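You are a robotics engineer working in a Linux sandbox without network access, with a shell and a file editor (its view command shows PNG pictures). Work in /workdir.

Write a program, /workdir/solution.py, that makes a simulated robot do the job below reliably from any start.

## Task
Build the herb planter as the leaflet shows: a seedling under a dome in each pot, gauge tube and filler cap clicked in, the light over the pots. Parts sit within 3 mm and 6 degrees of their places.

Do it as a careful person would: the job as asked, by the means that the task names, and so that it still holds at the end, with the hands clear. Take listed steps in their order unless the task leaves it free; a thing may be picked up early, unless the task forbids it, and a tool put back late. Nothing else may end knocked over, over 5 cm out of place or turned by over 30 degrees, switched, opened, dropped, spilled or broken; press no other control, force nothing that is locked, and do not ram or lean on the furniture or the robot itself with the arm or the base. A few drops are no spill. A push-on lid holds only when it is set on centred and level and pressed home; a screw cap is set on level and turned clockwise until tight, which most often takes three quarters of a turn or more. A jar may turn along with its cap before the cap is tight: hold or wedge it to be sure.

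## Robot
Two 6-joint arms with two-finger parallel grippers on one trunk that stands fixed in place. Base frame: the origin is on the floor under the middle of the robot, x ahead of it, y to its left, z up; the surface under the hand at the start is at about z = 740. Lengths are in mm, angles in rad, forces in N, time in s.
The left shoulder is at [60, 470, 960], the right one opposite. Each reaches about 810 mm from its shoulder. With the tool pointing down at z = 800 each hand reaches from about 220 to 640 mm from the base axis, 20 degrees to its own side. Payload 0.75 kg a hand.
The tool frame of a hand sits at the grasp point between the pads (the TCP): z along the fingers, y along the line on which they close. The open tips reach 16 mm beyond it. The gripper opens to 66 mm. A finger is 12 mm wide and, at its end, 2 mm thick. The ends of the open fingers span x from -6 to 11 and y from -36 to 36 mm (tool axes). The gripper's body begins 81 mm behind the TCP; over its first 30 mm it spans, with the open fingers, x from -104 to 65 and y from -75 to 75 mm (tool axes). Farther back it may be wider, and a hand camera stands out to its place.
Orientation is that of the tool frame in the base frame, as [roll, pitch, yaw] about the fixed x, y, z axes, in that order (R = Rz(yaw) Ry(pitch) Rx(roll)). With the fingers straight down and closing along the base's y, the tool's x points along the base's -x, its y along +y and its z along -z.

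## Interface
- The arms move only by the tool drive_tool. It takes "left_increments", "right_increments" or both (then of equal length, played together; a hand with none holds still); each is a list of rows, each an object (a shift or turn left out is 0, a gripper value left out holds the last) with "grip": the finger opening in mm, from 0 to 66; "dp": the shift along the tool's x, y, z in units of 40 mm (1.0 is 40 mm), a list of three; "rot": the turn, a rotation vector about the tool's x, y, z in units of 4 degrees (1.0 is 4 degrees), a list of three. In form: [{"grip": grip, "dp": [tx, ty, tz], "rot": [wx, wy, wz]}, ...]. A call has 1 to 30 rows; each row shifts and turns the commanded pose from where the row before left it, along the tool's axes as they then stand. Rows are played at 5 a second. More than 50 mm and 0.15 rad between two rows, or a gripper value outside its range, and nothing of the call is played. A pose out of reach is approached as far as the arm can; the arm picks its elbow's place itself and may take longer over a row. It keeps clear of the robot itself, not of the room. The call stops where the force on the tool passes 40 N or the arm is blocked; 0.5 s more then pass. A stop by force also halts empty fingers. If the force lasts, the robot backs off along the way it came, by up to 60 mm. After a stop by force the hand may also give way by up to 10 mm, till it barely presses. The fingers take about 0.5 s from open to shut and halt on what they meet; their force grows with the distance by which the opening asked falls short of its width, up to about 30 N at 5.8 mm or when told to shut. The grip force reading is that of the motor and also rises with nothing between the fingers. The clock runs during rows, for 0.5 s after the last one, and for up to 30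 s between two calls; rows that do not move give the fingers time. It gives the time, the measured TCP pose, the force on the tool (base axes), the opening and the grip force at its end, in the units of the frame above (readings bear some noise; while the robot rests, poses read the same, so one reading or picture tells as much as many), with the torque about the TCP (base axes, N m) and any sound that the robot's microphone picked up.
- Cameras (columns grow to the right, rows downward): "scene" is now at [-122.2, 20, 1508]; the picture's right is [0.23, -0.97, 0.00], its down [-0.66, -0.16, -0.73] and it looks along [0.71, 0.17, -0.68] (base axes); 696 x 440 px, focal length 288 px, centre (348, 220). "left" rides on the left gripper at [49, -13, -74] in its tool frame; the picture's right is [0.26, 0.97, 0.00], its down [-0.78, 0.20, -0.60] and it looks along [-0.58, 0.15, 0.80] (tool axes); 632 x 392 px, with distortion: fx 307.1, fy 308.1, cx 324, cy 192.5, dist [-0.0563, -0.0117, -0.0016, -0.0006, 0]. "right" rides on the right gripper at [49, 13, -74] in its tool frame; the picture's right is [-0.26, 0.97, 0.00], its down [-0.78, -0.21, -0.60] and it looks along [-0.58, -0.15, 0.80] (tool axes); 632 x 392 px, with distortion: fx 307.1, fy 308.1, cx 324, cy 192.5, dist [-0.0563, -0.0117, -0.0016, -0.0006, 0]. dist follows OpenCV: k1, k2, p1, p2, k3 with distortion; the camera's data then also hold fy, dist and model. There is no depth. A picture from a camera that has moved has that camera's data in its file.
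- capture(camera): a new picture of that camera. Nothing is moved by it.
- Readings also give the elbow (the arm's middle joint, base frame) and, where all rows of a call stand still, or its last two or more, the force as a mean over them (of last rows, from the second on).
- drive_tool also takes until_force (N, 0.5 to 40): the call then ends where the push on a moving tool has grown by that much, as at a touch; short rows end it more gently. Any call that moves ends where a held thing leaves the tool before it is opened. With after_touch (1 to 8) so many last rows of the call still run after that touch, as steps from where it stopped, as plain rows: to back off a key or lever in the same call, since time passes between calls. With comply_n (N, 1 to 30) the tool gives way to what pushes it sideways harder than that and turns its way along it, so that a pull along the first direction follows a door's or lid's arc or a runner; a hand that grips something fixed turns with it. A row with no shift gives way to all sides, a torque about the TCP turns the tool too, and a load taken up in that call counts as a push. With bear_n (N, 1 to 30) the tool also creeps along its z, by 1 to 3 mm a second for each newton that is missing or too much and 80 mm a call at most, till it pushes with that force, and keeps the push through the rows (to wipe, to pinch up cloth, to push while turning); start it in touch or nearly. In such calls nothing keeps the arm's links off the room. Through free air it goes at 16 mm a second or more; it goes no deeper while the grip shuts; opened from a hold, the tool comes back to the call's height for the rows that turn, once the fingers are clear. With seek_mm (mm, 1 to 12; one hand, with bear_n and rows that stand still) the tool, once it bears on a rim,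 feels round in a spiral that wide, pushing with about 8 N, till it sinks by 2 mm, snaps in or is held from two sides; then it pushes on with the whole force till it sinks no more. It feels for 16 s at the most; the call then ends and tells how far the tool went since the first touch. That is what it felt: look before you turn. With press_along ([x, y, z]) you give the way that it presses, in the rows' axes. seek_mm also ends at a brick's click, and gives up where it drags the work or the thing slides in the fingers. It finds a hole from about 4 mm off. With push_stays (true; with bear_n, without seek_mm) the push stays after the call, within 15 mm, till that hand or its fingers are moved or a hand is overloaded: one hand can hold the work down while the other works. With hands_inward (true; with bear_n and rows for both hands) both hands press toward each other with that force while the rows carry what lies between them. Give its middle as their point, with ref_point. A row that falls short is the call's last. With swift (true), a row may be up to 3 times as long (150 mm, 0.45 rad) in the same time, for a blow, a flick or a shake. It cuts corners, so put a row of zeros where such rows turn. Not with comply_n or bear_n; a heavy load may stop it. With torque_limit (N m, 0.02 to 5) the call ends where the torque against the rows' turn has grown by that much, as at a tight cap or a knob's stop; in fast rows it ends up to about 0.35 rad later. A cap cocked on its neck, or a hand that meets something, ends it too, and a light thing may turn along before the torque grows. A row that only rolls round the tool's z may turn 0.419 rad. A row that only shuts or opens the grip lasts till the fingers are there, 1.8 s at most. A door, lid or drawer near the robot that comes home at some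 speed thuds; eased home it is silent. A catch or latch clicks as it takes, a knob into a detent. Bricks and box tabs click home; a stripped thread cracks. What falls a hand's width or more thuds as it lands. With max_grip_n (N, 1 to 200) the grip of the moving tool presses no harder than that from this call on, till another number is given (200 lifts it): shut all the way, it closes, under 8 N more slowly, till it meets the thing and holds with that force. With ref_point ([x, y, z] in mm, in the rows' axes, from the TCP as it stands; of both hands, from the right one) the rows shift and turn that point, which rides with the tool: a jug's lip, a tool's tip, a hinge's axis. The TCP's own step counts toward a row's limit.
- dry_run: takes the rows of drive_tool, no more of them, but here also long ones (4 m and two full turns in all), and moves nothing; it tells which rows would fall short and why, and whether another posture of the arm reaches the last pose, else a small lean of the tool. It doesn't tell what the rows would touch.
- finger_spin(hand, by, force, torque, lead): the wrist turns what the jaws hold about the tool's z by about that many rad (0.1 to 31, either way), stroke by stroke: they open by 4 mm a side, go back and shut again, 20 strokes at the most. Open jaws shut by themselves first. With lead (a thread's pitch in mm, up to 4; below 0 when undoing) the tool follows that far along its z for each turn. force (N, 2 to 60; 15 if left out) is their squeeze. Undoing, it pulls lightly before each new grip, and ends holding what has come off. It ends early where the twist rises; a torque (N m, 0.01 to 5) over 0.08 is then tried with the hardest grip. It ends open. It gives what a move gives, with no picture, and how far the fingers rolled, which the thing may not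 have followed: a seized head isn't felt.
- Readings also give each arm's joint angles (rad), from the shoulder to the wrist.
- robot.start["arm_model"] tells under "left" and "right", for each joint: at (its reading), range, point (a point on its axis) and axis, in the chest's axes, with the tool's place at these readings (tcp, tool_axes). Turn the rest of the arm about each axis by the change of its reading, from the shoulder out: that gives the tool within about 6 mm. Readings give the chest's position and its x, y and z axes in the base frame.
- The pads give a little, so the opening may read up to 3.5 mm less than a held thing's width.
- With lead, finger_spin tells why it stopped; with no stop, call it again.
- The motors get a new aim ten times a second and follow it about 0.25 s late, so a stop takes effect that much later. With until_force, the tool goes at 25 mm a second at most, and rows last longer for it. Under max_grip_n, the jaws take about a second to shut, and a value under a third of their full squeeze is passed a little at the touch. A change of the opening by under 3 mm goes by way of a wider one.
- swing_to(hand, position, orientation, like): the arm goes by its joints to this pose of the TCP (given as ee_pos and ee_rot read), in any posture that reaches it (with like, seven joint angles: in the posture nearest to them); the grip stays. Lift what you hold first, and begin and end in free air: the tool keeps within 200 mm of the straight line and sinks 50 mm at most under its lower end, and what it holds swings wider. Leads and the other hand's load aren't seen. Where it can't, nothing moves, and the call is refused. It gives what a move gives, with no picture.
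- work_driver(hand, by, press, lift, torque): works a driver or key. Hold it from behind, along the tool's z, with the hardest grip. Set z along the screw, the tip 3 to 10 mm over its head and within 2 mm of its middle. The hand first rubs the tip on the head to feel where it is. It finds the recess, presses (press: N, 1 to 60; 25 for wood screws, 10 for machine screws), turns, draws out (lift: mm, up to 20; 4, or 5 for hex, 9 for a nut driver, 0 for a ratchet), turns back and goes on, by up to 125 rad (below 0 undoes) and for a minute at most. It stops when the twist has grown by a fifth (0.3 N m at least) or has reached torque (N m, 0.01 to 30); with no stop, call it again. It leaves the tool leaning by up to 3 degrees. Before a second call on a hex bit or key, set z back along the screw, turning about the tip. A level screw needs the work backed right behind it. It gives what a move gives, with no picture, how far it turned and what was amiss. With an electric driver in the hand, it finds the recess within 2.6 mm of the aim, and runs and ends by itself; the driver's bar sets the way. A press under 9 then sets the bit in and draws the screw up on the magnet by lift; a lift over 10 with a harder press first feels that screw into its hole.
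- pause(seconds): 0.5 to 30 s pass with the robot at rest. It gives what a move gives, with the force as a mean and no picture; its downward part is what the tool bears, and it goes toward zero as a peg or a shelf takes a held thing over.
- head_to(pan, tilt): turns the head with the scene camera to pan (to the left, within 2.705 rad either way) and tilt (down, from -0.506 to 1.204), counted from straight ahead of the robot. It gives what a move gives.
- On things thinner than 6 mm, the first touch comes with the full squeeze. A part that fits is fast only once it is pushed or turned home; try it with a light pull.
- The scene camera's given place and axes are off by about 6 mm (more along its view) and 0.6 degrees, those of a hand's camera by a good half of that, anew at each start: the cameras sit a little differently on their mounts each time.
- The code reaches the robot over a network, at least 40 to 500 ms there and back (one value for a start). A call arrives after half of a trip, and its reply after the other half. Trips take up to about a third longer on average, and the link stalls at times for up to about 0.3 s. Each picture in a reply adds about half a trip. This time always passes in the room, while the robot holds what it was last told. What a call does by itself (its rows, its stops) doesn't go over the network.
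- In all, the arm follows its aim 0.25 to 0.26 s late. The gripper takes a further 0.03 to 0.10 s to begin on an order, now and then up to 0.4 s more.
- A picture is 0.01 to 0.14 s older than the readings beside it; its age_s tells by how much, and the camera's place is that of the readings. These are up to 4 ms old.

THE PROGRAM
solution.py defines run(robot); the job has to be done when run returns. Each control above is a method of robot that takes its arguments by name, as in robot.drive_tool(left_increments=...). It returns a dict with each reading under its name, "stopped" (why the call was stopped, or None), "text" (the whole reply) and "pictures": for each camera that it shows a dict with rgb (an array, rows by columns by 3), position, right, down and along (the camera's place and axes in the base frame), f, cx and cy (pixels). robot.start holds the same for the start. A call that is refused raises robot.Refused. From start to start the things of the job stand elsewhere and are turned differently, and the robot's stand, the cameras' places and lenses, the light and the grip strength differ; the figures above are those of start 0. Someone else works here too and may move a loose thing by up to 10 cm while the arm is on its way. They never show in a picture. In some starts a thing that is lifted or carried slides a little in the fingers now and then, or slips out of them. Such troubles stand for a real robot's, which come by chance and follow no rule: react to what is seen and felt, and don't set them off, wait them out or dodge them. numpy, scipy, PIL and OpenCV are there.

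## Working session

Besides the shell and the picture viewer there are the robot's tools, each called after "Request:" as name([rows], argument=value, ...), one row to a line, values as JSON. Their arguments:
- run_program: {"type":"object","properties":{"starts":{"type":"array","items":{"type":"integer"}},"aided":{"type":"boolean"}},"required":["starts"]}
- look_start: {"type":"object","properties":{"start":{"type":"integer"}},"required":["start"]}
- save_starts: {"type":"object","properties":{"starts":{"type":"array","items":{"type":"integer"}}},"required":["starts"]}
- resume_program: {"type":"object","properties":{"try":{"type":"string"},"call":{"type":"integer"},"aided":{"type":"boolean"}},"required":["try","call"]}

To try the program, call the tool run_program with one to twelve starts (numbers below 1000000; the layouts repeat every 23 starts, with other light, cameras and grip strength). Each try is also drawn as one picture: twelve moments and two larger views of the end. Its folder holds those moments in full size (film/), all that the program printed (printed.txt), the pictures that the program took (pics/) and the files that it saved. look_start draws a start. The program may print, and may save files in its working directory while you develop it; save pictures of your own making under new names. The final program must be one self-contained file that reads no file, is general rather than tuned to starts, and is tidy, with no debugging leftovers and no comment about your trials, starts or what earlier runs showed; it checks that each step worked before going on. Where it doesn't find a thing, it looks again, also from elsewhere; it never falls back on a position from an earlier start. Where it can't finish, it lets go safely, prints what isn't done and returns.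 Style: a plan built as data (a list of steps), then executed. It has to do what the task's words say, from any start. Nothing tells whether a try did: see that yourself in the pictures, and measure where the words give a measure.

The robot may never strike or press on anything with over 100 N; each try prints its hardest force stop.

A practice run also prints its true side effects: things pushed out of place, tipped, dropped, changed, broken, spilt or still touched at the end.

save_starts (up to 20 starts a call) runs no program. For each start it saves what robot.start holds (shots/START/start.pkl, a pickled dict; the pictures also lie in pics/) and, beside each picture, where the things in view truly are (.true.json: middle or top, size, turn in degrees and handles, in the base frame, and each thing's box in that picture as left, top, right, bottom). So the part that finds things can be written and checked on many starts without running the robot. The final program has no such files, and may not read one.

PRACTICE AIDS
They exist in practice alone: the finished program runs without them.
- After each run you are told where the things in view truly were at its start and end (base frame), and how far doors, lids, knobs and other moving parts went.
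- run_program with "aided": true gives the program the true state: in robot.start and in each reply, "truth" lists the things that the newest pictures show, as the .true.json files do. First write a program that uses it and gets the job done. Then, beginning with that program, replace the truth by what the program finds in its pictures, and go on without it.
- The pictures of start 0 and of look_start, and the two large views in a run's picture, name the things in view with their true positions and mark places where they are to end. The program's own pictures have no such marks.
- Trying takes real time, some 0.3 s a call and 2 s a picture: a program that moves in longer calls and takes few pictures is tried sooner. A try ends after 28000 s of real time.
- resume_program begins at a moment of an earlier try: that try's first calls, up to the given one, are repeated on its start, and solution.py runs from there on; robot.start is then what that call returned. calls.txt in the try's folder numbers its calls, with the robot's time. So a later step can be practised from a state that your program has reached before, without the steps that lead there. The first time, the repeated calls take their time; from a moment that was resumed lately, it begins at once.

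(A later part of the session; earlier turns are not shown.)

```bash
cd /workdir/dev; cat src/90_build.py
```

```text
# ---------------------------------------------------------------- doing the job

# Where each hand looks from at first: x, y toward the other side, z, heading and tilt in degrees.
SURVEY = {
    "right": [(350, 0, 980, 40, 10), (370, -110, 1000, 110, -15), (460, -70, 980, 70, 15), (320, -80, 1000, 10, -15),
              (260, -210, 1030, 10, -10), (500, -170, 990, 70, 0), (470, -290, 980, -40, -10), (540, -370, 980, 40, -10),
              (440, -530, 1010, 110, -15), (370, -400, 1030, 20, -25)],
    "left": [(310, -180, 1040, 10, -20), (320, -50, 990, 10, -10), (400, -100, 980, 70, 10), (440, -140, 1010, 130, -25),
             (410, -360, 1050, 30, -25), (540, -440, 1020, -50, -20), (450, -450, 990, -30, -15), (400, -380, 980, -85, 5)]}
PARKED = (170, -560, 1020, -30, 0)
HEAD = [(0.0, 0.85), (0.25, 0.75), (-0.25, 0.75)]
TRIES = 12
IN_HAND = np.array([1.5 * DEG, 4 * DEG, 1.0 * DEG, 2.0, 0.4, 2.0])


def sided(side, x, y, z, heading, tilt):
    return tool_pose((x, SENSE[side] * y, z), SENSE[side] * heading * DEG, tilt * DEG)


class Builder:
    def __init__(self, robot):
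        self.robot, self.world = robot, World()
        self.arms = [Arm(robot, side) for side in SURVEY]
        self.head_poses = itertools.cycle(HEAD)

    # ------------------------------------------------------------ moving and looking

    def park(self, arm):
        parked = sided(arm.side, *PARKED)
        if length(arm.miss(parked)) > 60:
            arm.follow(find_way(arm, self.world, parked, arm.gap, 0))

    def go(self, arm, goal, gap=None):
        if goal is None:
            raise Trouble(f"the {arm.side} hand has no place to look from")
        for other in self.arms:
            if other is not arm:
                self.park(other)
        arm.follow(find_way(arm, self.world, goal, max(gap or 0, arm.gap)), gap)

    def look_round(self, point):
        """Pictures from three sides of all that lies round a point."""
        arm, views = next(arm for arm in self.arms if arm.side == nearest_side(point)), []
        out, points = point - SHOULDER[arm.side], circle(point[2], 65, 8, point)
        for swing in (-80, 0, 80):
            like = tool_pose(point, math.atan2(out[1], out[0]) + swing * DEG)
            self.go(arm, find_outlook(arm, self.world, points, like, (290, 330, 380)), OPEN)
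            views.append(arm.look())
        return views

    def find_lost(self):
        """Looks for what is not where it was, close by at first and then all over the table. Tells if all is found."""
        world = self.world
        while world.lost:
            thing = world.lost[0]
            last = world.ground(thing.middle[None])[0]
            for point in [last, *sorted(world.spots(190, 30), key=lambda spot: length(spot - last))]:
                world.review(self.look_round(point + 20 * UP), point, 170)
                if thing not in world.lost:
                    break
            else:
                print(f"The {thing.shape.name} is nowhere to be seen.")
                return False
        return True

    def confirm(self, view, thing, shift=8.0):
        """Makes sure that a thing is where it is thought to be."""
        before = thing.pose
        if self.world.refit([view], thing, shift).rating < SEEN and self.world.refit([view], thing, 30.0).rating < SURE:
            self.world.lose(thing)
            raise Trouble(f"the {thing.shape.name} is not where it was")
        if np.abs(carry(thing.pose, thing.shape.skin) - carry(before, thing.shape.skin)).max() > shift + 6:
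            raise Trouble(f"the {thing.shape.name} has moved")

    def fit_load(self, arm, view):
        """Finds how the load sits between the fingers: as it was gripped, or else wherever it has slid to."""
        fits = []
        for hold, spread in ((arm.gripped, IN_HAND), (arm.hold, IN_HAND * (2, 4, 2, 4, 1, 4))):
            if not fits or fits[0].rating < SURE:
                arm.load.pose = view.tool @ hold
                fits.append(best_fit(arm.load, [view], self.world.things, spread, view.tool))
        fit = fits[-1] if fits[-1].rating > fits[0].rating + 0.1 else fits[0]
        fit.update()
        arm.hold = invert(view.tool) @ arm.load.pose
        return fit

    def look_at(self, arm, thing, like, points=None):
        """A picture of a thing, or of some points of it, from close by."""
        points = carry(thing.pose, thing.shape.skin[::5] if points is None else points)
        distances = np.array([150, 190, 240]) + 0.6 * np.ptp(points, axis=0).max()
        self.go(arm, find_outlook(arm, self.world, points, like, distances, [thing]))
        return arm.look()

    def peek(self, arm, guide, seat, clear):
        """A tool pose with the load near its seat, from which the camera has a good view of the guide."""
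        tool, view, rated = raised(seat, clear + 22) @ invert(arm.hold), copy.copy(arm.view), []
        view.gap, view.layers = arm.gap, {}
        ahead, side = np.cross(tool[:3, 1], UP), tool[:3, 1] * (1, 1, 0)
        size = 30 + arm.load.shape.radius / 3
        load, others = Thing(arm.load.shape, tool), self.world.without(arm.load)
        for back, across, up in lattice((-1, 0, 1, 2), (-2, -1, 0, 1, 2), (0, 0.8)) * size:
            pose = frame(across * side - back * ahead + up * UP) @ tool
            load.pose = pose @ arm.hold
            points = np.vstack([carry(pose, hand_points(arm.gap)[0]), carry(load.pose, load.shape.skin)])
            if strain(arm, pose) < np.inf and room_for(points, others).min() > 14:
                view.reading = arm.calibration.reading_for(pose)
                view.update()
                outline = Outline(view, guide, others + [load])
                if len(outline.points) > 10:
                    rated.append((outline.doubt(raised(seat, clear)[:3, 3]) + 10 / len(outline.points) + length([back, across, up]) / (12 * size), pose))
        return min(rated, key=lambda pair: pair[0], default=(0, tool))[1]

    # ------------------------------------------------------------ handling

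    def pick(self, route):
        arm, thing, grip = route.arm, route.thing, route.grip
        thing.pose = route.start
        self.confirm(self.look_at(arm, thing, thing.pose @ route.grasp, circle(0, 12) + grip.at), thing)
        above = carry(thing.pose, thing.shape.skin)[:, 2].max() - carry(thing.pose, grip.at)[2] + 20
        self.go(arm, raised(thing.pose @ route.grasp, above + 4), min(grip.width + 15, OPEN))
        arm.nudge(thing.pose @ route.grasp, above)
        self.confirm(arm.look(), thing, 3.0)
        tool = thing.pose @ route.grasp
        arm.settle(tool, above - 7, 2.0)
        arm.settle(tool, 0, 1.2)
        arm.grip(0)
        if not -4.5 < arm.gap - grip.width < 2.5:
            arm.grip(max(arm.gap, grip.width) + 10)
            raise Trouble(f"the fingers missed the {thing.shape.name}")
        arm.load, arm.width, arm.hold = thing, arm.gap, invert(arm.pose) @ thing.pose
        arm.hold[1, 3] -= carry(arm.hold, grip.at)[1]
        arm.gripped, arm.route = arm.hold, route
        if thing.shape is not TROUGH:
            arm.rise(30)

    def release(self, arm, grip):
        thing, arm.load = arm.load, None
        arm.grip(grip.width + 8)
        arm.rise(min(60, carry(thing.pose, thing.shape.skin)[:, 2].max() - arm.pose[2, 3] + 30))
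        arm.reset()

    def put_down(self, arm, grip, end):
        thing = arm.load
        self.go(arm, raised(end, 20) @ invert(arm.hold))
        self.fit_load(arm, arm.look())
        arm.settle(end @ invert(arm.hold), 6, 3.0)
        arm.ease(arm.touch(5), 2)
        self.release(arm, grip)
        thing.pose = frame(thing.pose[:3, 3] * (1, 1, 0) + end[2, 3] * UP, end[:3, :3])

    def slide(self, arm, grip, end):
        trough, tool = arm.load, end @ invert(arm.hold)
        arm.follow(raised(glide(trough.pose, end), 8) @ invert(arm.hold), pace=8)
        arm.nudge(tool, 0)
        arm.ease(arm.reading, 3)
        self.release(arm, grip._replace(width=10))
        trough.pose = upright(*trough.pose[:2, 3], TABLE, yaw_of(trough.pose))
        self.confirm(self.look_at(arm, trough, tool), trough, 30.0)

    def fit_lean(self, views, guide):
        """The post has play in its socket, so what goes on it has to follow its lean."""
        if guide.shape is POST:
            best_fit(guide, views, self.world.things, spread_of(0.3, 0.3, 1.0, 1.0))

    def sight(self, arm, step, seat, first=False):
        """Looks at the load and at the planter, and gives the tool's pose for a seat in its guide's frame."""
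        view, guide = arm.look(), self.world.built[step.on]
        self.fit_load(arm, view)
        if first:
            self.confirm(view, self.world.base, 3.0)
        else:
            self.world.refit([view], self.world.base, 1.0, 90)
        self.fit_lean([view], guide)
        return guide.pose @ seat @ invert(arm.hold)

    def insert(self, step, route):
        arm, guide = route.arm, self.world.built[step.on]
        seat = invert(guide.pose) @ raised(route.end, -step.drop)
        self.go(arm, self.peek(arm, guide if step.shape is LAMP else self.world.base, guide.pose @ seat, step.clear))
        tool = self.sight(arm, step, seat, first=True)
        self.go(arm, raised(tool, step.clear + 16))
        arm.nudge(tool, step.clear + 10)
        tool = self.sight(arm, step, seat)
        if step.entry < step.clear - 5:
            arm.settle(tool, step.clear + 4, 1.5)
        if step.drop:
            arm.settle(tool, step.drop + 12, 1.2)
            arm.nudge(tool, step.drop)
        else:
            self.seat(arm, step, seat, tool)
        self.release(arm, route.grip)
        route.thing.pose = guide.pose @ seat

    def seat(self, arm, step, seat, tool):
        """Feels the load into its seat, trying beside the aim if it stands on the rim."""
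        arm.clicked = False
        for aside in (0 * UP, 0 * UP, *circle(0, 1.0, 5)):
            arm.settle(frame(aside) @ tool, step.entry + 4.5, 0.6)
            rest = arm.touch(step.entry + 5)
            log("touched", arm.miss(tool))
            for force in (10, 16, 22, 27) if step.clicks else (6,):
                if not arm.clicked and (step.clicks or arm.miss(tool)[2] > 3):
                    height = arm.reading[2, 3]
                    arm.ease(arm.bent(force) @ rest, 3, rest=3)
                    log("pressed", force, arm.miss(tool))
                    rest = raised(rest, min(0, arm.reading[2, 3] - height))
            arm.ease(rest, 4)
            log("rested", arm.miss(tool))
            if arm.clicked or (not step.clicks and arm.miss(tool)[2] < 3.5):
                return
            self.sight(arm, step, seat)
            arm.rise(step.entry + 20 - arm.miss(tool)[2])
            arm.reset()
            arm.nudge(tool, step.entry + 10)
            tool = self.sight(arm, step, seat)
        raise Trouble(f"the {step.name} does not go into its seat")

    def faulty(self, views, parts, looseness=1.0):
        """The steps whose parts the pictures do not show in their seats, each with its part's rating."""
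        world, faults = self.world, {}
        world.refit(views, world.base, 3.0)
        for step, thing in parts:
            self.fit_lean(views, world.built[step.on])
            rating, sits = world.fit_seated(views, step, thing, looseness)
            if not sits:
                faults[step.name] = rating
        return faults

    def verify(self, views, parts):
        """Counts the parts as built in, unless closer looks too show them out of their seats."""
        world, faults = self.world, self.faulty(views, parts)
        for step, thing in parts:
            if step.name in faults:
                thing.pose = world.built[step.on].pose @ step.seat
                fault = self.faulty(self.look_round(thing.middle), [(step, thing)], 2.0)
                if fault:
                    world.built.pop(step.name, None)
                    if fault[step.name] < SURE:
                        world.lose(thing)
                    raise Trouble(f"the {step.name} is not in its seat")
            world.built[step.name] = thing

    def free_hands(self):
        """Gets the hands clear after a trouble, setting down what they still hold."""
        for arm in self.arms:
            if arm.load:
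                with contextlib.suppress(Trouble):
                    arm.drive([], rest=3)
            if arm.emptied:
                self.world.lose(arm.load)
                arm.load = None
            if arm.load and arm.load.shape is TROUGH:
                self.release(arm, arm.route.grip)
            elif arm.reading[2, 3] < 960:
                arm.rise(40)
                arm.reset()
            if arm.load:
                self.put_down(arm, arm.route.grip, find_rest(arm, self.world))

    # ------------------------------------------------------------ the steps

    def survey(self):
        """Looks the table over with the head and both hands."""
        self.world, views = World(), []
        for arm in self.arms:
            arm.calibration = Calibration(arm.side, arm.calibration.given_mount)
            arm.follow([sided(arm.side, *PARKED)], OPEN)
        pan, tilt = next(self.head_poses)
        self.robot.head_to(pan=pan, tilt=tilt)
        overview = View(self.robot.capture(camera="scene")["pictures"]["scene"])
        for arm in self.arms:
            for spot in SURVEY[arm.side]:
                arm.follow([sided(arm.side, *spot)])
                views.append(arm.look())
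            arm.follow([sided(arm.side, *PARKED)])
        self.world.survey(overview, views)
        return True

    def site_trough(self):
        """Makes one move toward having the trough within good reach, and tells whether it is there."""
        route = find_siting_move(self.arms, self.world)
        if route:
            show_route(route)
            self.pick(route)
            (self.slide if route.thing.shape is TROUGH else self.put_down)(route.arm, route.grip, route.end)
        return route is None

    def advance(self, step):
        """Makes one move toward a step, and tells whether the step is done."""
        if step.name in self.world.built:
            return True
        seat = self.world.built[step.on].pose @ step.seat
        ends = raised(seat, step.drop) @ turns_of(step.shape)
        route = find_move(self.arms, self.world, self.world.loose(step.shape), ends, step.clear + 16 - step.drop)
        if not route:
            raise Trouble(f"no grasp takes the {step.name} to its seat")
        show_route(route)
        self.pick(route)
        if not route.final:
            self.put_down(route.arm, route.grip, route.end)
            return False
        self.insert(step, route)
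        self.verify([self.look_at(route.arm, route.thing, route.thing.pose @ route.grasp)], [(step, route.thing)])
        return True

    def in_order(self):
        """The plan's steps; of like ones, those first that lie farthest from the arm on the parts' side."""
        for shape, steps in itertools.groupby(PLAN, lambda step: step.shape):
            shoulder = SHOULDER[nearest_side(np.mean([thing.middle for thing in self.world.all(shape) or [self.world.base]], 0))]
            seats = seats_on(self.world.built["trough"].pose)
            yield from sorted(steps, key=lambda step: -length(seats[step.name][:3, 3] - shoulder))

    def inspect(self):
        """Looks once more at the outer parts of the finished planter."""
        built = self.world.built
        parts = [(step, built[step.name]) for step in PLAN if step.name in built and step.shape in (CAP, TUBE, DOME, LAMP)]
        self.verify(self.look_round(built["deck"].middle + 30 * UP), parts)
        return True

    def withdraw(self):
        self.free_hands()
        for arm in self.arms:
            self.park(arm)
        return True

    def work(self, move, *arguments):
        """Repeats a move till it tells that it is done, clearing up after each trouble."""
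        troubled = False
        for _ in range(TRIES):
            try:
                if troubled:
                    self.free_hands()
                    troubled = False
                if move != self.withdraw and not self.find_lost():
                    break
                if move(*arguments):
                    return True
            except (Trouble, self.robot.Refused) as trouble:
                print(f"Trying again, since {trouble}.")
                log("TROUBLE", trouble)
                troubled = True
        return False

    def undone(self):
        return [step.name for step in PLAN if step.name not in self.world.built]

    def build(self):
        """Works through the plan, and once more if the last look finds fault with a part."""
        for _ in range(2):
            if not all(self.work(self.advance, step) for step in self.in_order()):
                break
            if self.work(self.inspect) and not self.undone():
                break


def run(robot):
    builder = Builder(robot)
    if builder.work(builder.survey):
        builder.work(builder.site_trough)
        builder.build()
    builder.work(builder.withdraw)
    print("Not done: " + ", ".join(builder.undone()) if builder.undone() else "The planter is built.")
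```

```bash
cd /workdir/dev; cat src/20_shapes.py src/25_parts.py src/30_kinematics.py
```

```text
# ---------------------------------------------------------------- solid models

class Prism(namedtuple("Prism", "z0 z1 r0 r1 x y hx hy hole")):
    """An upright rectangle of half sides hx, hy, grown by a radius that runs from r0 to r1."""

    def distance(self, points):
        z = points[..., 2]
        qx, qy = np.abs(points[..., 0] - self.x) - self.hx, np.abs(points[..., 1] - self.y) - self.hy
        side = np.hypot(np.maximum(qx, 0), np.maximum(qy, 0)) + np.minimum(np.maximum(qx, qy), 0)
        side -= self.r0 + (self.r1 - self.r0) * np.clip((z - self.z0) / (self.z1 - self.z0), 0, 1)
        if self.hole:
            return np.maximum(side, self.z0 - z)
        end = np.maximum(self.z0 - z, z - self.z1)
        return np.hypot(np.maximum(side, 0), np.maximum(end, 0)) + np.minimum(np.maximum(side, end), 0)

    def ring(self, z, radius):
        """Points round the outline at one height, with the stretch of edge that each stands for."""
        spacing = float(np.clip((max(self.hx, self.hy) + radius) / 8, 2.0, 7.0))
        points, spans = [], []
        for k, (sx, sy) in enumerate(((1, 1), (-1, 1), (-1, -1), (1, -1))):
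            corner = np.array([self.x + sx * self.hx, self.y + sy * self.hy])
            count = round(radius * math.pi / 2 / spacing)
            for angle in (k + (np.arange(count) + 0.5) / max(count, 1)) * math.pi / 2:
                out = np.array([math.cos(angle), math.sin(angle)])
                points.append(corner + radius * out)
                spans.append(np.array([-out[1], out[0]]) * radius * math.pi / 2 / count)
            out = np.array([math.cos((k + 1) * math.pi / 2), math.sin((k + 1) * math.pi / 2)])
            side = np.array([-out[1], out[0]]) * 2 * (self.hy if k % 2 else self.hx)
            count = round(length(side) / spacing)
            for share in (np.arange(count) + 0.5) / max(count, 1):
                points.append(corner + radius * out + share * side)
                spans.append(side / count)
        return np.c_[points, np.full(len(points), z)], np.c_[spans, np.zeros(len(spans))]

    def sides(self, eye):
        """Points on the upright edges, or on the contour lines, as seen from the eye."""
        height = self.z1 - self.z0
        count = max(1, round(height / 4))
        shares = (np.arange(count)[:, None] + 0.5) / count
        signs = ((1, 1), (-1, 1), (-1, -1), (1, -1)) if self.hx or self.hy else ((0, 0),)
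        for sx, sy in signs:
            corner = np.array([self.x + sx * self.hx, self.y + sy * self.hy])
            outs = [np.zeros(2)]
            if self.r1:
                way = eye[:2] - corner
                ratio = (self.r0 + (self.r1 - self.r0) * (eye[2] - self.z0) / height) / max(length(way), 1e-6)
                angles = [math.atan2(way[1], way[0]) + s * math.acos(ratio) for s in (1, -1) if abs(ratio) < 1]
                outs = [np.array([math.cos(a), math.sin(a)]) for a in angles]
            for out in outs:
                if out[0] * sx >= 0 and out[1] * sy >= 0:
                    line = np.r_[(self.r1 - self.r0) * out, height]
                    yield np.r_[corner + self.r0 * out, self.z0] + shares * line, np.tile(line / count, (count, 1))


def disc(z0, z1, r0, r1=None, at=(0, 0), hole=False):
    return Prism(z0, z1, r0, r0 if r1 is None else r1, *at, 0, 0, hole)


def block(z0, z1, hx, hy, corner=0, at=(0, 0), hole=False):
    return Prism(z0, z1, corner, corner, *at, hx - corner, hy - corner, hole)


class Shape:
    """A part, standing on z = 0: prisms added or cut out in turn, and marks of known colour.

    sharp is the share of its edges that pictures show, grain the step of a search for it, and period
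    the turn in degrees after which it looks the same. Hidden prisms are obstacles without clear edges.
    """

    def __init__(self, name, prisms, marks, sharp=0.87, grain=3.0, period=360, clear=False, hidden=(), lines=()):
        self.name, self.drawn, self.prisms = name, list(prisms), list(prisms) + list(hidden)
        self.sharp, self.grain, self.period, self.clear = sharp, grain, period * DEG, clear
        self.marks = [(colour, np.array(points, float)) for colour, points in marks]
        solids = [p for p in self.prisms if not p.hole]
        reach = np.array([[p.hx + max(p.r0, p.r1), p.hy + max(p.r0, p.r1)] for p in solids])
        middles = np.array([[p.x, p.y] for p in solids])
        self.low = np.r_[(middles - reach).min(0), min(p.z0 for p in solids)]
        self.high = np.r_[(middles + reach).max(0), max(p.z1 for p in solids)]
        self.middle = (self.low + self.high) / 2
        self.radius = length(self.high - self.middle)
        self.round = not any(p.hx or p.hy or p.x or p.y for p in self.drawn)
        rings = [p.ring(z, r) for p in self.drawn for z, r in ((p.z0, p.r0), (p.z1, p.r1))]
        rings += [disc(0, 1, r).ring(z, r) for z, r in lines]
        points, spans = (np.vstack(part) for part in zip(*rings))
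        keep = np.zeros(len(points), bool)
        keep[np.unique(points.round(1), axis=0, return_index=True)[1]] = True
        keep &= np.abs(self.distance(points)) < 0.3
        self.ring_points, self.ring_spans = points[keep], spans[keep]

    def distance(self, points):
        result = np.full(points.shape[:-1], np.inf)
        for prism in self.prisms:
            own = prism.distance(points)
            result = np.maximum(result, -own) if prism.hole else np.minimum(result, own)
        return result

    def blocks(self, points, eye, depth=0.3):
        """Which of the points the shape hides from the eye, all in its own frame."""
        ways = eye - points
        spans = np.linalg.norm(ways, axis=1)
        ways = ways / spans[:, None] + 1e-9
        a, b = (self.low - points) / ways, (self.high - points) / ways
        gone, end = np.maximum(np.minimum(a, b).max(1), 0), np.minimum(np.maximum(a, b).min(1), spans)
        hidden, live, least = np.zeros(len(points), bool), np.flatnonzero(gone < end), 0.7
        while len(live):
            gap = self.distance(points[live] + gone[live, None] * ways[live])
            hidden[live[gap < -depth]] = True
            gone[live] += np.maximum(gap, least)
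            live, least = live[(gap >= -depth) & (gone[live] < end[live])], least * 1.15
        return hidden

    def edges(self, eye):
        """Points on the edges that the shape shows to the eye, and the stretch of edge at each."""
        parts = [(self.ring_points, self.ring_spans)] + [side for p in self.drawn for side in p.sides(eye)]
        points, spans = (np.vstack(part) for part in zip(*parts))
        if self.clear:
            return points, spans
        shown = ~self.blocks(points, eye) & (self.distance(points) < 0.3)
        return points[shown], spans[shown]

    def skin(self):
        """Points spread over the surface, for collision checks."""
        rings = []
        for p in (p for p in self.prisms if not p.hole):
            for share in np.linspace(0, 1, 2 + int((p.z1 - p.z0) / 18)):
                rings.append(p.ring(p.z0 + share * (p.z1 - p.z0), p.r0 + share * (p.r1 - p.r0))[0][::3])
        return np.vstack(rings)

    def stances(self):
        """The attitudes in which the shape can rest on a table, standing first."""
        angles = np.arange(0, 361) * 0.5 * DEG
        ways = np.array([np.sin(angles), 0 * angles, -np.cos(angles)])
        depths = (self.skin @ ways).max(0)
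        heights = depths - self.skin.mean(0) @ ways
        resting = np.flatnonzero(heights == ndimage.minimum_filter1d(heights, 25, mode="mirror"))
        return [frame((-self.middle[2] * ways[0, i], 0, depths[i])) @ turned(y=angles[i]) for i in resting]


def circle(z, radius, count=6, at=(0, 0)):
    angles = np.arange(count) * 2 * math.pi / count
    return np.c_[at[0] + radius * np.cos(angles), at[1] + radius * np.sin(angles), np.full(count, z)]


def border(z, hx, hy):
    return block(0, 1, hx, hy).ring(z, 0)[0][::5]
# ---------------------------------------------------------------- the parts

HOLES = [(x, -22.0) for x in (-108.0, -36.0, 36.0, 108.0)]
GAUGE, FILLER, SOCKET = (112.0, 38.0), (-112.0, 38.0), (0.0, 40.0)
PLATE = 14.0

TROUGH = Shape(
    "trough",
    [block(0, 60, 149.9, 63.9, 8), block(4.3, 60, 147.1, 61.1, 5.2, hole=True),
     disc(4.3, 42.5, 12.3, at=GAUGE), disc(4.3, 42.5, 9.4, at=GAUGE, hole=True)],
    [("green", np.r_[border(8, 140, 54), border(54, 145, 59)])], sharp=0.8, grain=18)
DECK = Shape(
    "deck",
    [block(9.5, PLATE, 150, 64, 9), *(disc(9.5, PLATE, 21.25, at=at, hole=True) for at in HOLES),
     disc(PLATE, 20.1, 12.8, at=GAUGE), disc(9.5, 20.1, 9.4, at=GAUGE, hole=True),
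     disc(PLATE, 20.1, 16.3, at=FILLER), disc(9.5, 20.1, 12.85, at=FILLER, hole=True),
     block(PLATE, 38.5, 12.7, 12.7, at=SOCKET), block(PLATE, 38.5, 8.35, 8.35, at=SOCKET, hole=True)],
    [("white", np.r_[lattice(np.linspace(-140, 140, 9), (-54, 10), [PLATE]), lattice((-70, -40, 40, 70), (36, 54), [PLATE])]),
     ("not white", np.vstack([circle(PLATE - 2, 9, 3, at) for at in HOLES]))], grain=13)
POT = Shape(
    "pot",
    [disc(0, 42.7, 15.2, 20.9), disc(42.7, 53, 24.7), disc(2, 46, 13.5, 18.8, hole=True), disc(46, 53, 21.85, hole=True)],
    [("dark", np.r_[circle(8, 12), circle(30, 15), circle(48, 20)])], sharp=0.68, grain=4)
SEEDLING = Shape(
    "seedling", [disc(0, 56.3, 13.4, 16.2)],
    [("dark", np.r_[circle(6, 9), circle(25, 11)]), ("green", circle(67, 4))], grain=4, hidden=[disc(64, 71, 9)])
DOME = Shape(
    "dome", [disc(0, 30.1, 20.8, 21.4), disc(30.1, 42.7, 21.4, 9.65)], [("pale", circle(20, 12))], clear=True)
TUBE = Shape(
    "gauge tube", [disc(0, 7.6, 8.9), disc(7.6, 10.1, 11.95), disc(10.1, 59.2, 8.5)],
    [("pale", np.r_[circle(9, 8, 4), circle(57, 3, 3)])], sharp=0.72,
    lines=[(z + side, 8.55) for z in (28.6, 40.6, 52.6) for side in (-0.5, 0.5)])
CAP = Shape("filler cap", [disc(0, 8, 12.2), disc(8, 18.3, 17.2)], [("orange", np.r_[circle(15, 13), circle(15, 4, 3)])])
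FLOAT = Shape(
    "float", [disc(0, 23.3, 8.65), disc(23.3, 88.3, 2.75)],
    [("red", lattice([0], [0], np.linspace(44, 84, 6))), ("pale", circle(10, 4, 4))])
POST = Shape("post", [block(0, 130, 8, 8)], [("pale", lattice([0], [0], np.linspace(10, 125, 8)))], grain=4, period=90)
LAMP = Shape(
    "lamp",
    [block(0, 26.5, 12.8, 12.8), block(3, 13.1, 8.9, 17.3, at=(0, -30)), block(0, 13, 109.8, 14.75, at=(0, -62))],
    [("white", np.r_[lattice(np.linspace(-100, 100, 9), [-62], [13]), lattice([0], (-40, -26), [13]), circle(26, 6, 4)]),
     ("not white", lattice((-90, -50, 50, 90), (-90, -32), [0]))], grain=10)
TRAY = Shape(
    "tray", [block(0, 11.8, 161.8, 128.5, 12.4), block(4, 11.8, 159.8, 126.5, 10.4, hole=True)],
    [("not blue", border(8, 148, 115)), ("blue", border(0, 176, 143))], sharp=0.62, grain=18, period=180)
LEAFLET = Shape(
    "leaflet", [block(0, 301, 0.4, 210.8)],
    [("not blue", lattice([0], np.linspace(-195, 195, 7), (15, 60))), ("not dark", lattice([0], np.linspace(0, -195, 6), [280])),
     ("blue", np.r_[lattice([0], (-230, 230), (15, 50, 90)), lattice([-20], np.linspace(-195, 195, 6), [-14])])],
    grain=14, period=70, hidden=[block(0, 296, 25, 205, at=(25, 0))])
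LEAFLET.stances = [raised(turned(y=30 * DEG), 4.7)]
DECK.stances = TROUGH.stances = LAMP.stances = TRAY.stances = [np.eye(4)]
STOCK = {TROUGH: 1, LEAFLET: 1, DECK: 1, LAMP: 1, TRAY: 2, POT: 4, SEEDLING: 4, CAP: 1, FLOAT: 1, POST: 1, DOME: 4, TUBE: 1}
# ---------------------------------------------------------------- kinematics

SHOULDER = {"left": np.array([60.0, 470.0, 960.0]), "right": np.array([60.0, -470.0, 960.0])}
SENSE = {"left": -1, "right": 1}
UPPER_ARM, FOREARM, HAND = np.array([60.0, 0.0, 300.0]), 300.0, 199.8
DOWN = frame(rotation=np.diag([-1.0, 1.0, -1.0]))


def tool_pose(position, heading, tilt=0.0):
    """The fingers point down, leaning by tilt toward the heading; the camera rides at the rear."""
    return upright(*position, heading) @ turned(y=-tilt) @ DOWN


def forward(side, joints):
    """The tool's pose, and each joint's axis as a unit step in the base frame."""
    links = (SHOULDER[side], 0 * UP, UPPER_ARM, FOREARM * UP, 0 * UP, 0 * UP)
    roll, pitch = SENSE[side] * UP, np.array([0.0, 1.0, 0.0])
    pose, axes = np.eye(4), []
    for link, axis, angle in zip(links, (roll, pitch, pitch, roll, pitch, roll), joints):
        pose = pose @ frame(link, turn(axis * angle))
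        way = pose[:3, :3] @ axis
        axes.append(np.r_[way, np.cross(pose[:3, 3], way)])
    return pose @ frame(HAND * UP), np.array(axes).T


def inverse(side, poses):
    """Joint angles (elbow up, wrist bent down) for one pose or an array of them."""
    wrist = poses[..., :3, 3] - HAND * poses[..., :3, 2] - SHOULDER[side]
    span, upper = np.linalg.norm(wrist, axis=-1), length(UPPER_ARM)
    waist = np.arctan2(wrist[..., 1], wrist[..., 0])
    lean = np.arctan2(np.hypot(wrist[..., 0], wrist[..., 1]), wrist[..., 2])
    first = lean - np.arccos(np.clip((upper**2 + span**2 - FOREARM**2) / (2 * upper * span), -1, 1))
    second = lean + np.arccos(np.clip((FOREARM**2 + span**2 - upper**2) / (2 * FOREARM * span), -1, 1))
    shoulder = first - math.atan2(UPPER_ARM[0], UPPER_ARM[2])
    cw, sw, cs, ss = np.cos(waist), np.sin(waist), np.cos(second), np.sin(second)
    forearm = np.stack([np.stack(row, -1) for row in ((cw * cs, sw * cs, -ss), (-sw, cw, 0 * cw), (cw * ss, sw * ss, cs))], -2)
    rest, sense = forearm @ poses[..., :3, :3], SENSE[side]
    return np.stack([sense * waist, shoulder, second - shoulder, sense * np.arctan2(rest[..., 1, 2], rest[..., 0, 2]),
                     np.arccos(np.clip(rest[..., 2, 2], -1, 1)), sense * np.arctan2(rest[..., 2, 1], -rest[..., 2, 0])], -1)


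class Calibration:
    """How an arm truly differs from its readings: joint offsets, sag, and how it and its camera are mounted."""

    SPREAD = np.r_[np.array([1.2, 0.5, 0.5, 2.5, 2.5, 2.5, 0.3, 0.4, 0.2]) * DEG,
                   [0.35 * DEG] * 3, 5.0, 3.0, 2.0, [0.15 * DEG] * 3, [0.3] * 3]

    def __init__(self, side, given_mount):
        self.side, self.values, self.stand = side, np.zeros(len(self.SPREAD)), frame(SHOULDER[side])
        self.given_mount = self.seen_mount = given_mount

    @property
    def mount(self):
        return self.seen_mount @ motion(self.values[15:])

    def basis(self, reading):
        """The joint angles at a read pose, and how the offsets and the sag add to each."""
        joints = inverse(self.side, reading)
        elbow = joints[1] + math.atan2(UPPER_ARM[0], UPPER_ARM[2])
        out = reading[:2, 2] @ (math.cos(joints[0]), SENSE[self.side] * math.sin(joints[0]))
        fore = math.sin(joints[1] + joints[2])
        basis = np.eye(6, 9)
        basis[1, 6] = math.sin(elbow) + 0.7 * fore + 0.2 * out - 1.3
        basis[2, 7] = fore + 0.3 * out - 0.9
        basis[4, 8] = out
        return joints, basis

    def true_pose(self, reading):
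        joints, basis = self.basis(reading)
        bent = forward(self.side, joints + basis @ self.values[:9])[0] @ invert(forward(self.side, joints)[0])
        return self.stand @ motion(self.values[9:15]) @ invert(self.stand) @ bent @ reading

    def reading_for(self, pose):
        reading = pose
        for _ in range(4):
            reading = pose @ invert(self.true_pose(reading)) @ reading
        return reading

    def slopes(self, reading, camera):
        """How the camera's pose moves with each of the values."""
        joints, basis = self.basis(reading)
        return np.c_[forward(self.side, joints + basis @ self.values[:9])[1] @ basis, adjoint(self.stand), adjoint(camera)]
```

```bash
cd /workdir/dev; cat src/40_vision.py
```

```text
# ---------------------------------------------------------------- pictures

# One finger's hull: x, distance from the gripping plane, z in the tool's axes; and its three plain edges.
FINGER = np.array([(-0.32, -0.73, 12.74), (9.92, -0.58, 13.0), (9.15, 1.25, 13.0), (-22.9, 5.4, -51), (23.0, 28.6, -53.5),
                   (26, 6, -51), (-23, 28, -53), (21, 30, -76), (-21, 30, -76), (21, 7, -76), (-21, 7, -76)])
FINGER_EDGES = ((0, 3, 0.05, 0.7, 16), (0, 1, 0.2, 0.8, 5), (2, 4, 0.05, 0.6, 16))


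def finger_corners(gap):
    return [(FINGER + (0, gap / 2, 0)) * (1, sign, 1) for sign in (1, -1)]


class Fingers:
    """The open fingers as a shape in the tool's axes."""

    clear, marks, middle, radius = False, (), np.zeros(3), 60.0

    def __init__(self, gap):
        lines = [(corners[a], corners[b] - corners[a], np.linspace(*shares)[:, None])
                 for corners in finger_corners(gap) for a, b, *shares in FINGER_EDGES]
        self.points = np.vstack([start + shares * way for start, way, shares in lines])
        self.spans = np.vstack([(shares[1] - shares[0] + 0 * shares) * way for _, way, shares in lines])

    def edges(self, eye):
        return self.points, self.spans


class Thing:
    def __init__(self, shape, pose):
        self.shape, self.pose = shape, pose

    @property
    def middle(self):
        return carry(self.pose, self.shape.middle)

    def distance(self, points):
        return self.shape.distance(carry(invert(self.pose), points))

    def hides(self, points, eye):
        back = invert(self.pose)
        return self.shape.blocks(carry(back, points), carry(back, eye), 0.6)


def ramp(values, low, high):
    return np.clip((values - low) / (high - low), 0, 1)


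def balanced(rgb):
    """A picture's log colours, freed of exposure and colour cast by the blue of the table."""
    logs = np.log(cv2.GaussianBlur(rgb.astype(np.float32), (0, 0), 0.8) + 8)
    where = lattice([1], np.linspace(-0.6, 0.6, rgb.shape[0]), np.linspace(-1, 1, rgb.shape[1])).astype(np.float32)
    some, colours = where[::13], logs.reshape(-1, 3)[::13]
    cast = np.array([[0.2] * 3, [0.0] * 3, [0.0] * 3])
    for _ in range(4):
        red, green, blue = (colours - some @ cast).T
        table = (blue - red > 0.28) & (np.abs(green - (red + blue) / 2) < 0.12) & (green > 4.0)
        if table.sum() > 400:
            spots, excess = some[table], colours[table] - (4.35, 4.61, 4.83)
            light = excess.mean(1, keepdims=True)
            cast = np.linalg.solve(spots.T @ spots + np.diag([0, 50, 50]), spots.T @ (excess - light))
            cast[0] += np.median(light)
    return logs - (where @ cast.astype(np.float32)).reshape(logs.shape)


def colours_of(rgb):
    """How well each pixel matches each named colour, from 0 to 255."""
    red, green, blue = balanced(rgb).transpose(2, 0, 1)
    light, tint, cool = (red + green + blue) / 3, green - (red + blue) / 2, blue - red
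    plain = ramp(np.abs(cool), 0.4, 0.25) * ramp(tint, 0.16, 0.1)
    matches = {
        "green": ramp(tint, 0.14, 0.24) * ramp(green - red, 0, 0.06) * ramp(light, 2.8, 3.2),
        "blue": ramp(cool, 0.2, 0.35) * ramp(light, 3.0, 3.4) * ramp(tint, 0.2, 0.12),
        "white": plain * ramp(light, 4.9, 5.2),
        "pale": plain * ramp(light, 4.0, 4.4),
        "dark": ramp(light, 3.9, 3.4) * ramp(tint, 0.25, 0.15),
        "orange": ramp(-cool, 0.45, 0.7) * ramp(tint, 0.04, 0.12) * ramp(light, 4.1, 4.5),
        "red": ramp(red - green, 0.3, 0.55) * ramp(red, 3.9, 4.3),
    }
    return {name: (255 * match).astype(np.uint8) for name, match in matches.items()}


class View:
    """One picture, with the camera's pose as the calibration corrects it."""

    def __init__(self, picture, calibration=None, gap=66.0):
        left, _, right = np.linalg.svd(np.array([picture["right"], picture["down"], picture["along"]], float).T)
        self.given = frame(picture["position"], left @ right)
        self.focal = np.array([picture["f"], picture.get("fy", picture["f"])])
        self.centre = np.array([picture["cx"], picture["cy"]])
        self.lens = np.array(picture.get("dist", np.zeros(5)), float)
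        self.rgb = np.asarray(picture["rgb"], np.uint8)
        self.calibration, self.gap = calibration, gap
        self.reading = calibration and self.given @ invert(calibration.given_mount)
        self.slack = np.zeros(6)
        self.spread = np.repeat((0.07 * DEG, 0.4) if calibration else (0.8 * DEG, 8.0), 3)
        self.layers = {}
        self.update()

    def update(self):
        if self.calibration:
            self.tool = self.calibration.true_pose(self.reading)
            self.pose = self.tool @ self.calibration.mount @ motion(self.slack)
        else:
            self.pose = self.given @ motion(self.slack)
        self.eye = self.pose[:3, 3]

    def pixels(self, local):
        """Where points given in the camera's axes show; far outside if they are not in front."""
        depth = np.maximum(local[..., 2], 1e-3)
        x, y = local[..., 0] / depth, local[..., 1] / depth
        k1, k2, p1, p2, _ = self.lens.tolist()
        x, y = np.clip(x, -50, 50), np.clip(y, -50, 50)
        r2 = np.minimum(x * x + y * y, 2.2)
        gain = 1 + r2 * (k1 + r2 * k2) + 2 * (p1 * y + p2 * x) * (r2 < 2.2)
        return np.stack([(x * gain + p2 * r2) * float(self.focal[0]) + float(self.centre[0]),
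                         (y * gain + p1 * r2) * float(self.focal[1]) + float(self.centre[1])], -1)

    def project(self, points):
        return self.pixels((points - self.eye) @ self.pose[:3, :3])

    def layer(self, name):
        """The open area, the smoothed picture, a colour's match or, for a blur, the edges' directions."""
        if name not in self.layers:
            if name == "open":
                self.layers[name] = self.open_area()
            elif name == "smooth":
                self.layers[name] = cv2.GaussianBlur(self.rgb.astype(np.uint16) * 64, (0, 0), 0.6)
            elif isinstance(name, str):
                self.layers.update(colours_of(self.rgb))
            else:
                self.layers[name] = self.edge_field(name)
        return self.layers[name]

    def edge_field(self, blur):
        smooth = cv2.GaussianBlur(self.rgb.astype(np.float32), (0, 0), 0.8)
        gx, gy = (cv2.Sobel(smooth, cv2.CV_32F, *order, scale=0.125) for order in ((1, 0), (0, 1)))
        xx, yy, xy = (gx * gx).sum(2), (gy * gy).sum(2), (gx * gy).sum(2)
        field = np.dstack([xx - yy, 2 * xy]) / (xx + yy + 16)[..., None] * self.layer("open")[..., None]
        return np.rint(127 * cv2.GaussianBlur(field, (0, 0), blur)).astype(np.int8)

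    def open_area(self):
        """1 where the picture shows the room, 0 on the fingers and at the border."""
        area = np.zeros(self.rgb.shape[:2], np.uint8)
        area[3:-3, 3:-3] = 1
        if self.calibration:
            to_camera = invert(self.calibration.mount)
            for corners in finger_corners(self.gap):
                between = np.linspace(0, 1, 9)[:, None, None, None]
                local = carry(to_camera, (corners[:, None] * between + corners * (1 - between)).reshape(-1, 3))
                hull = cv2.convexHull(np.rint(self.pixels(local[local[:, 2] > 8])).astype(np.int32))
                cv2.fillConvexPoly(area, hull, 0)
                cv2.polylines(area, [hull], True, 0, 7)
        return area

    def unexplained(self, things):
        """The open area without what the known things cover."""
        area = self.layer("open").copy()
        for thing in things:
            local = carry(invert(self.pose) @ thing.pose, thing.shape.skin)
            if self.faces(thing) and (local[:, 2] > 20).any():
                hull = cv2.convexHull(np.rint(self.pixels(local[local[:, 2] > 20])).astype(np.int32))
                cv2.fillConvexPoly(area, hull, 0)
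                cv2.polylines(area, [hull], True, 0, 3)
        return area

    def look_up(self, name, pixels):
        layer = self.layer(name) if isinstance(name, (str, float)) else name
        columns = np.clip(pixels[..., 0] + 0.5, 0, layer.shape[1] - 1).astype(np.intp)
        rows = np.clip(pixels[..., 1] + 0.5, 0, layer.shape[0] - 1).astype(np.intp)
        return layer[rows, columns]

    def shows(self, points, others=()):
        """Which points lie in the open part of the picture and behind none of the other things."""
        shown = self.look_up("open", self.project(points)) > 0
        for other in others:
            if other.shape.clear or not shown.any():
                continue
            ways, middle = points - self.eye, other.middle - self.eye
            along = np.clip(ways @ middle / (ways * ways).sum(1), 0, 1)
            near = np.flatnonzero(shown & (np.linalg.norm(along[:, None] * ways - middle, axis=1) < other.shape.radius))
            if len(near):
                shown[near] = ~other.hides(points[near], self.eye)
        return shown

    def weight(self, point):
        """How much this picture counts for what stands at a point."""
        return min(1.0, 400 / length(point - self.eye)) ** 2 if self.calibration else 0.3

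    def faces(self, thing):
        """Whether any of the thing may be in the picture."""
        local = carry(invert(self.pose), thing.middle)
        return bool((np.abs(local[:2]) - local[2] * np.array([1.2, 0.75]) < 1.6 * thing.shape.radius).all())

    def find_edges(self, pixels, normals, reach):
        """For each pixel, the way along its normal to the likeliest edge, and whether there is one."""
        ways = np.arange(-reach - 1.5, reach + 1.6, 0.5)
        spots = (pixels[:, None] + ways[:, None] * normals[:, None]).astype(np.float32)
        aside = (normals[:, None, ::-1] * (1, -1)).astype(np.float32)
        profile = sum(cv2.remap(self.layer("smooth"), spots + k * aside, None, cv2.INTER_LINEAR) for k in (-1, 0, 1)) / np.float32(192)
        slope = np.linalg.norm(profile[:, 4:] - profile[:, :-4] + 2 * (profile[:, 3:-1] - profile[:, 1:-3]), axis=2) / 4
        before, peak, after, ways = slope[:, :-2], slope[:, 1:-1], slope[:, 2:], ways[3:-3]
        merit = peak / (peak + 8) * np.exp(-(ways / reach) ** 2) * ((peak >= before) & (peak > after) & (peak > 2.5))
        pick = np.arange(len(pixels)), merit.argmax(1)
        bend = np.minimum(before[pick] - 2 * peak[pick] + after[pick], -1e-6)
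        found = ways[pick[1]] + 0.25 * np.clip((before[pick] - after[pick]) / bend, -1, 1)
        return found, (merit[pick] > 0) * np.minimum(peak[pick] / 8, 1)

    def forget(self):
        self.layers.clear()


# ---------------------------------------------------------------- fitting models to pictures

class Outline:
    """The edges of one thing that one view shows, and where the picture has them."""

    def __init__(self, view, thing, scene):
        self.view, self.thing = view, thing
        points, spans = thing.shape.edges(carry(invert(thing.pose), view.eye))
        shown = view.shows(carry(thing.pose, points), [other for other in scene if other is not thing])
        self.points, self.spans = points[shown], spans[shown]

    def near(self, point, reach):
        close = np.linalg.norm(self.points - point, axis=1) < reach
        self.points, self.spans = self.points[close], self.spans[close]
        return self

    def trace(self):
        """Where the edges should show, with their normals and weights."""
        pixels = self.view.project(carry(self.thing.pose, self.points))
        along = (self.view.project(carry(self.thing.pose, self.points + 0.1 * self.spans)) - pixels) * 10
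        stretch = np.linalg.norm(along, axis=1) + 1e-9
        self.normals, self.weights = along[:, ::-1] * (1, -1) / stretch[:, None], np.minimum(stretch / 5, 1)
        return pixels

    def measure(self, reach):
        pixels = self.trace()
        way, self.strength = self.view.find_edges(pixels, self.normals, reach)
        self.found = pixels + way[:, None] * self.normals
        return self

    def doubt(self, point):
        """How unsure these edges would leave the place of a point of the thing, in mm."""
        self.trace()
        slopes = (self.slopes() @ adjoint(frame(point)))[:, 2:] * (0.01, 1, 1, 1)
        matrix = slopes.T @ (self.weights[:, None] * slopes) / (1 + self.weights.sum() / 80)
        return math.sqrt(np.trace(np.linalg.inv(matrix + np.diag([0.02, 0.02, 0.02, 1.0]))[:3, :3]))

    def misses(self):
        return ((self.found - self.view.project(carry(self.thing.pose, self.points))) * self.normals).sum(1)

    def slopes(self):
        """How far each edge moves in the picture with a small step of the thing, in the base frame."""
        points = carry(self.thing.pose, self.points)
        pixels = self.view.project(points[:, None] + np.r_[np.zeros((1, 3)), 0.1 * np.eye(3)])
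        shifts = ((pixels[:, 1:] - pixels[:, :1]) * self.normals[:, None]).sum(2) * 10
        return np.c_[np.cross(points, shifts), shifts]

    def equations(self, scale):
        misses, slopes = self.misses(), self.slopes()
        weights = self.weights * self.strength / (1 + (misses / scale) ** 2) ** 2 / scale**2
        weights /= 1 + self.weights.sum() / 80
        return slopes.T @ (weights[:, None] * slopes), slopes.T @ (weights * misses)

    def support(self):
        """How much edge lies where the model has it, and how much there should be."""
        return np.array([self.weights @ ((self.strength > 0) & (np.abs(self.misses()) < 1.1)), self.weights.sum()])


class Fit:
    """A thing's pose as a step from a first guess, with its spread in the axes of an anchor."""

    def __init__(self, thing, spread, anchor=None):
        self.thing, self.guess, self.spread = thing, thing.pose, np.array(spread, float)
        self.anchor = frame(thing.pose[:3, 3]) if anchor is None else anchor
        self.step, self.doubt, self.agreed, self.seen = np.zeros(6), self.spread, 0.0, 0.0

    def update(self):
        self.thing.pose = self.anchor @ motion(self.step) @ invert(self.anchor) @ self.guess

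    def slopes(self):
        return adjoint(self.anchor @ frame(self.step[3:]))

    @property
    def support(self):
        return self.agreed / max(self.seen, 1e-6)

    @property
    def rating(self):
        """About 1 where the pictures show the thing as they should, and less where they show little of it."""
        return self.agreed / (self.seen + 3) / self.thing.shape.sharp


def spread_of(shift, height, tilt, yaw):
    return np.array([tilt * DEG, tilt * DEG, yaw * DEG, shift, shift, height])


def adjust(views, fits, scene, reaches=(5, 3, 2), calibrate=False):
    """Moves the things, and with calibrate the cameras too, till the models' edges lie on the pictures'."""
    unknowns = {id(fit): (fit.step, fit.spread) for fit in fits}
    for view in views if calibrate else ():
        unknowns[id(view)] = (view.slack, view.spread)
        if view.calibration:
            unknowns[id(view.calibration)] = (view.calibration.values, Calibration.SPREAD)
    ends = np.cumsum([len(values) for values, _ in unknowns.values()])
    places = {key: np.arange(end - len(unknowns[key][0]), end) for key, end in zip(unknowns, ends)}
    firmness = np.concatenate([spread for _, spread in unknowns.values()]) ** -2.0
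    for index, reach in enumerate(reaches):
        if index in (0, len(reaches) - 1):
            outlines = [(fit, Outline(view, fit.thing, scene)) for view in views for fit in fits if view.faces(fit.thing)]
            outlines = [(fit, outline) for fit, outline in outlines if len(outline.points) > 3]
        for _, outline in outlines:
            outline.measure(reach)
        for _ in range(3):
            matrix, pull = np.diag(firmness), -firmness * np.concatenate([values for values, _ in unknowns.values()])
            cameras = {view: camera_slopes(view) for view in views} if calibrate else {}
            for fit, outline in outlines:
                terms = [(id(fit), fit.slopes())] + cameras.get(outline.view, [])
                place, slopes = np.concatenate([places[key] for key, _ in terms]), np.hstack([s for _, s in terms])
                own_matrix, own_pull = outline.equations(0.4 * reach)
                matrix[np.ix_(place, place)] += slopes.T @ own_matrix @ slopes
                pull[place] += slopes.T @ own_pull
            change = np.linalg.solve(matrix, pull)
            for key, (values, _) in unknowns.items():
                values += change[places[key]]
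            for item in fits + list(cameras):
                item.update()
    doubts = np.sqrt(np.diag(np.linalg.inv(matrix)))
    for fit in fits:
        fit.doubt = doubts[places[id(fit)]]
        fit.agreed, fit.seen = sum((outline.support() for owner, outline in outlines if owner is fit), np.zeros(2))
    return outlines


def camera_slopes(view):
    terms = [(id(view), -adjoint(view.pose))]
    if view.calibration:
        terms.append((id(view.calibration), -view.calibration.slopes(view.reading, view.pose)))
    return terms
```

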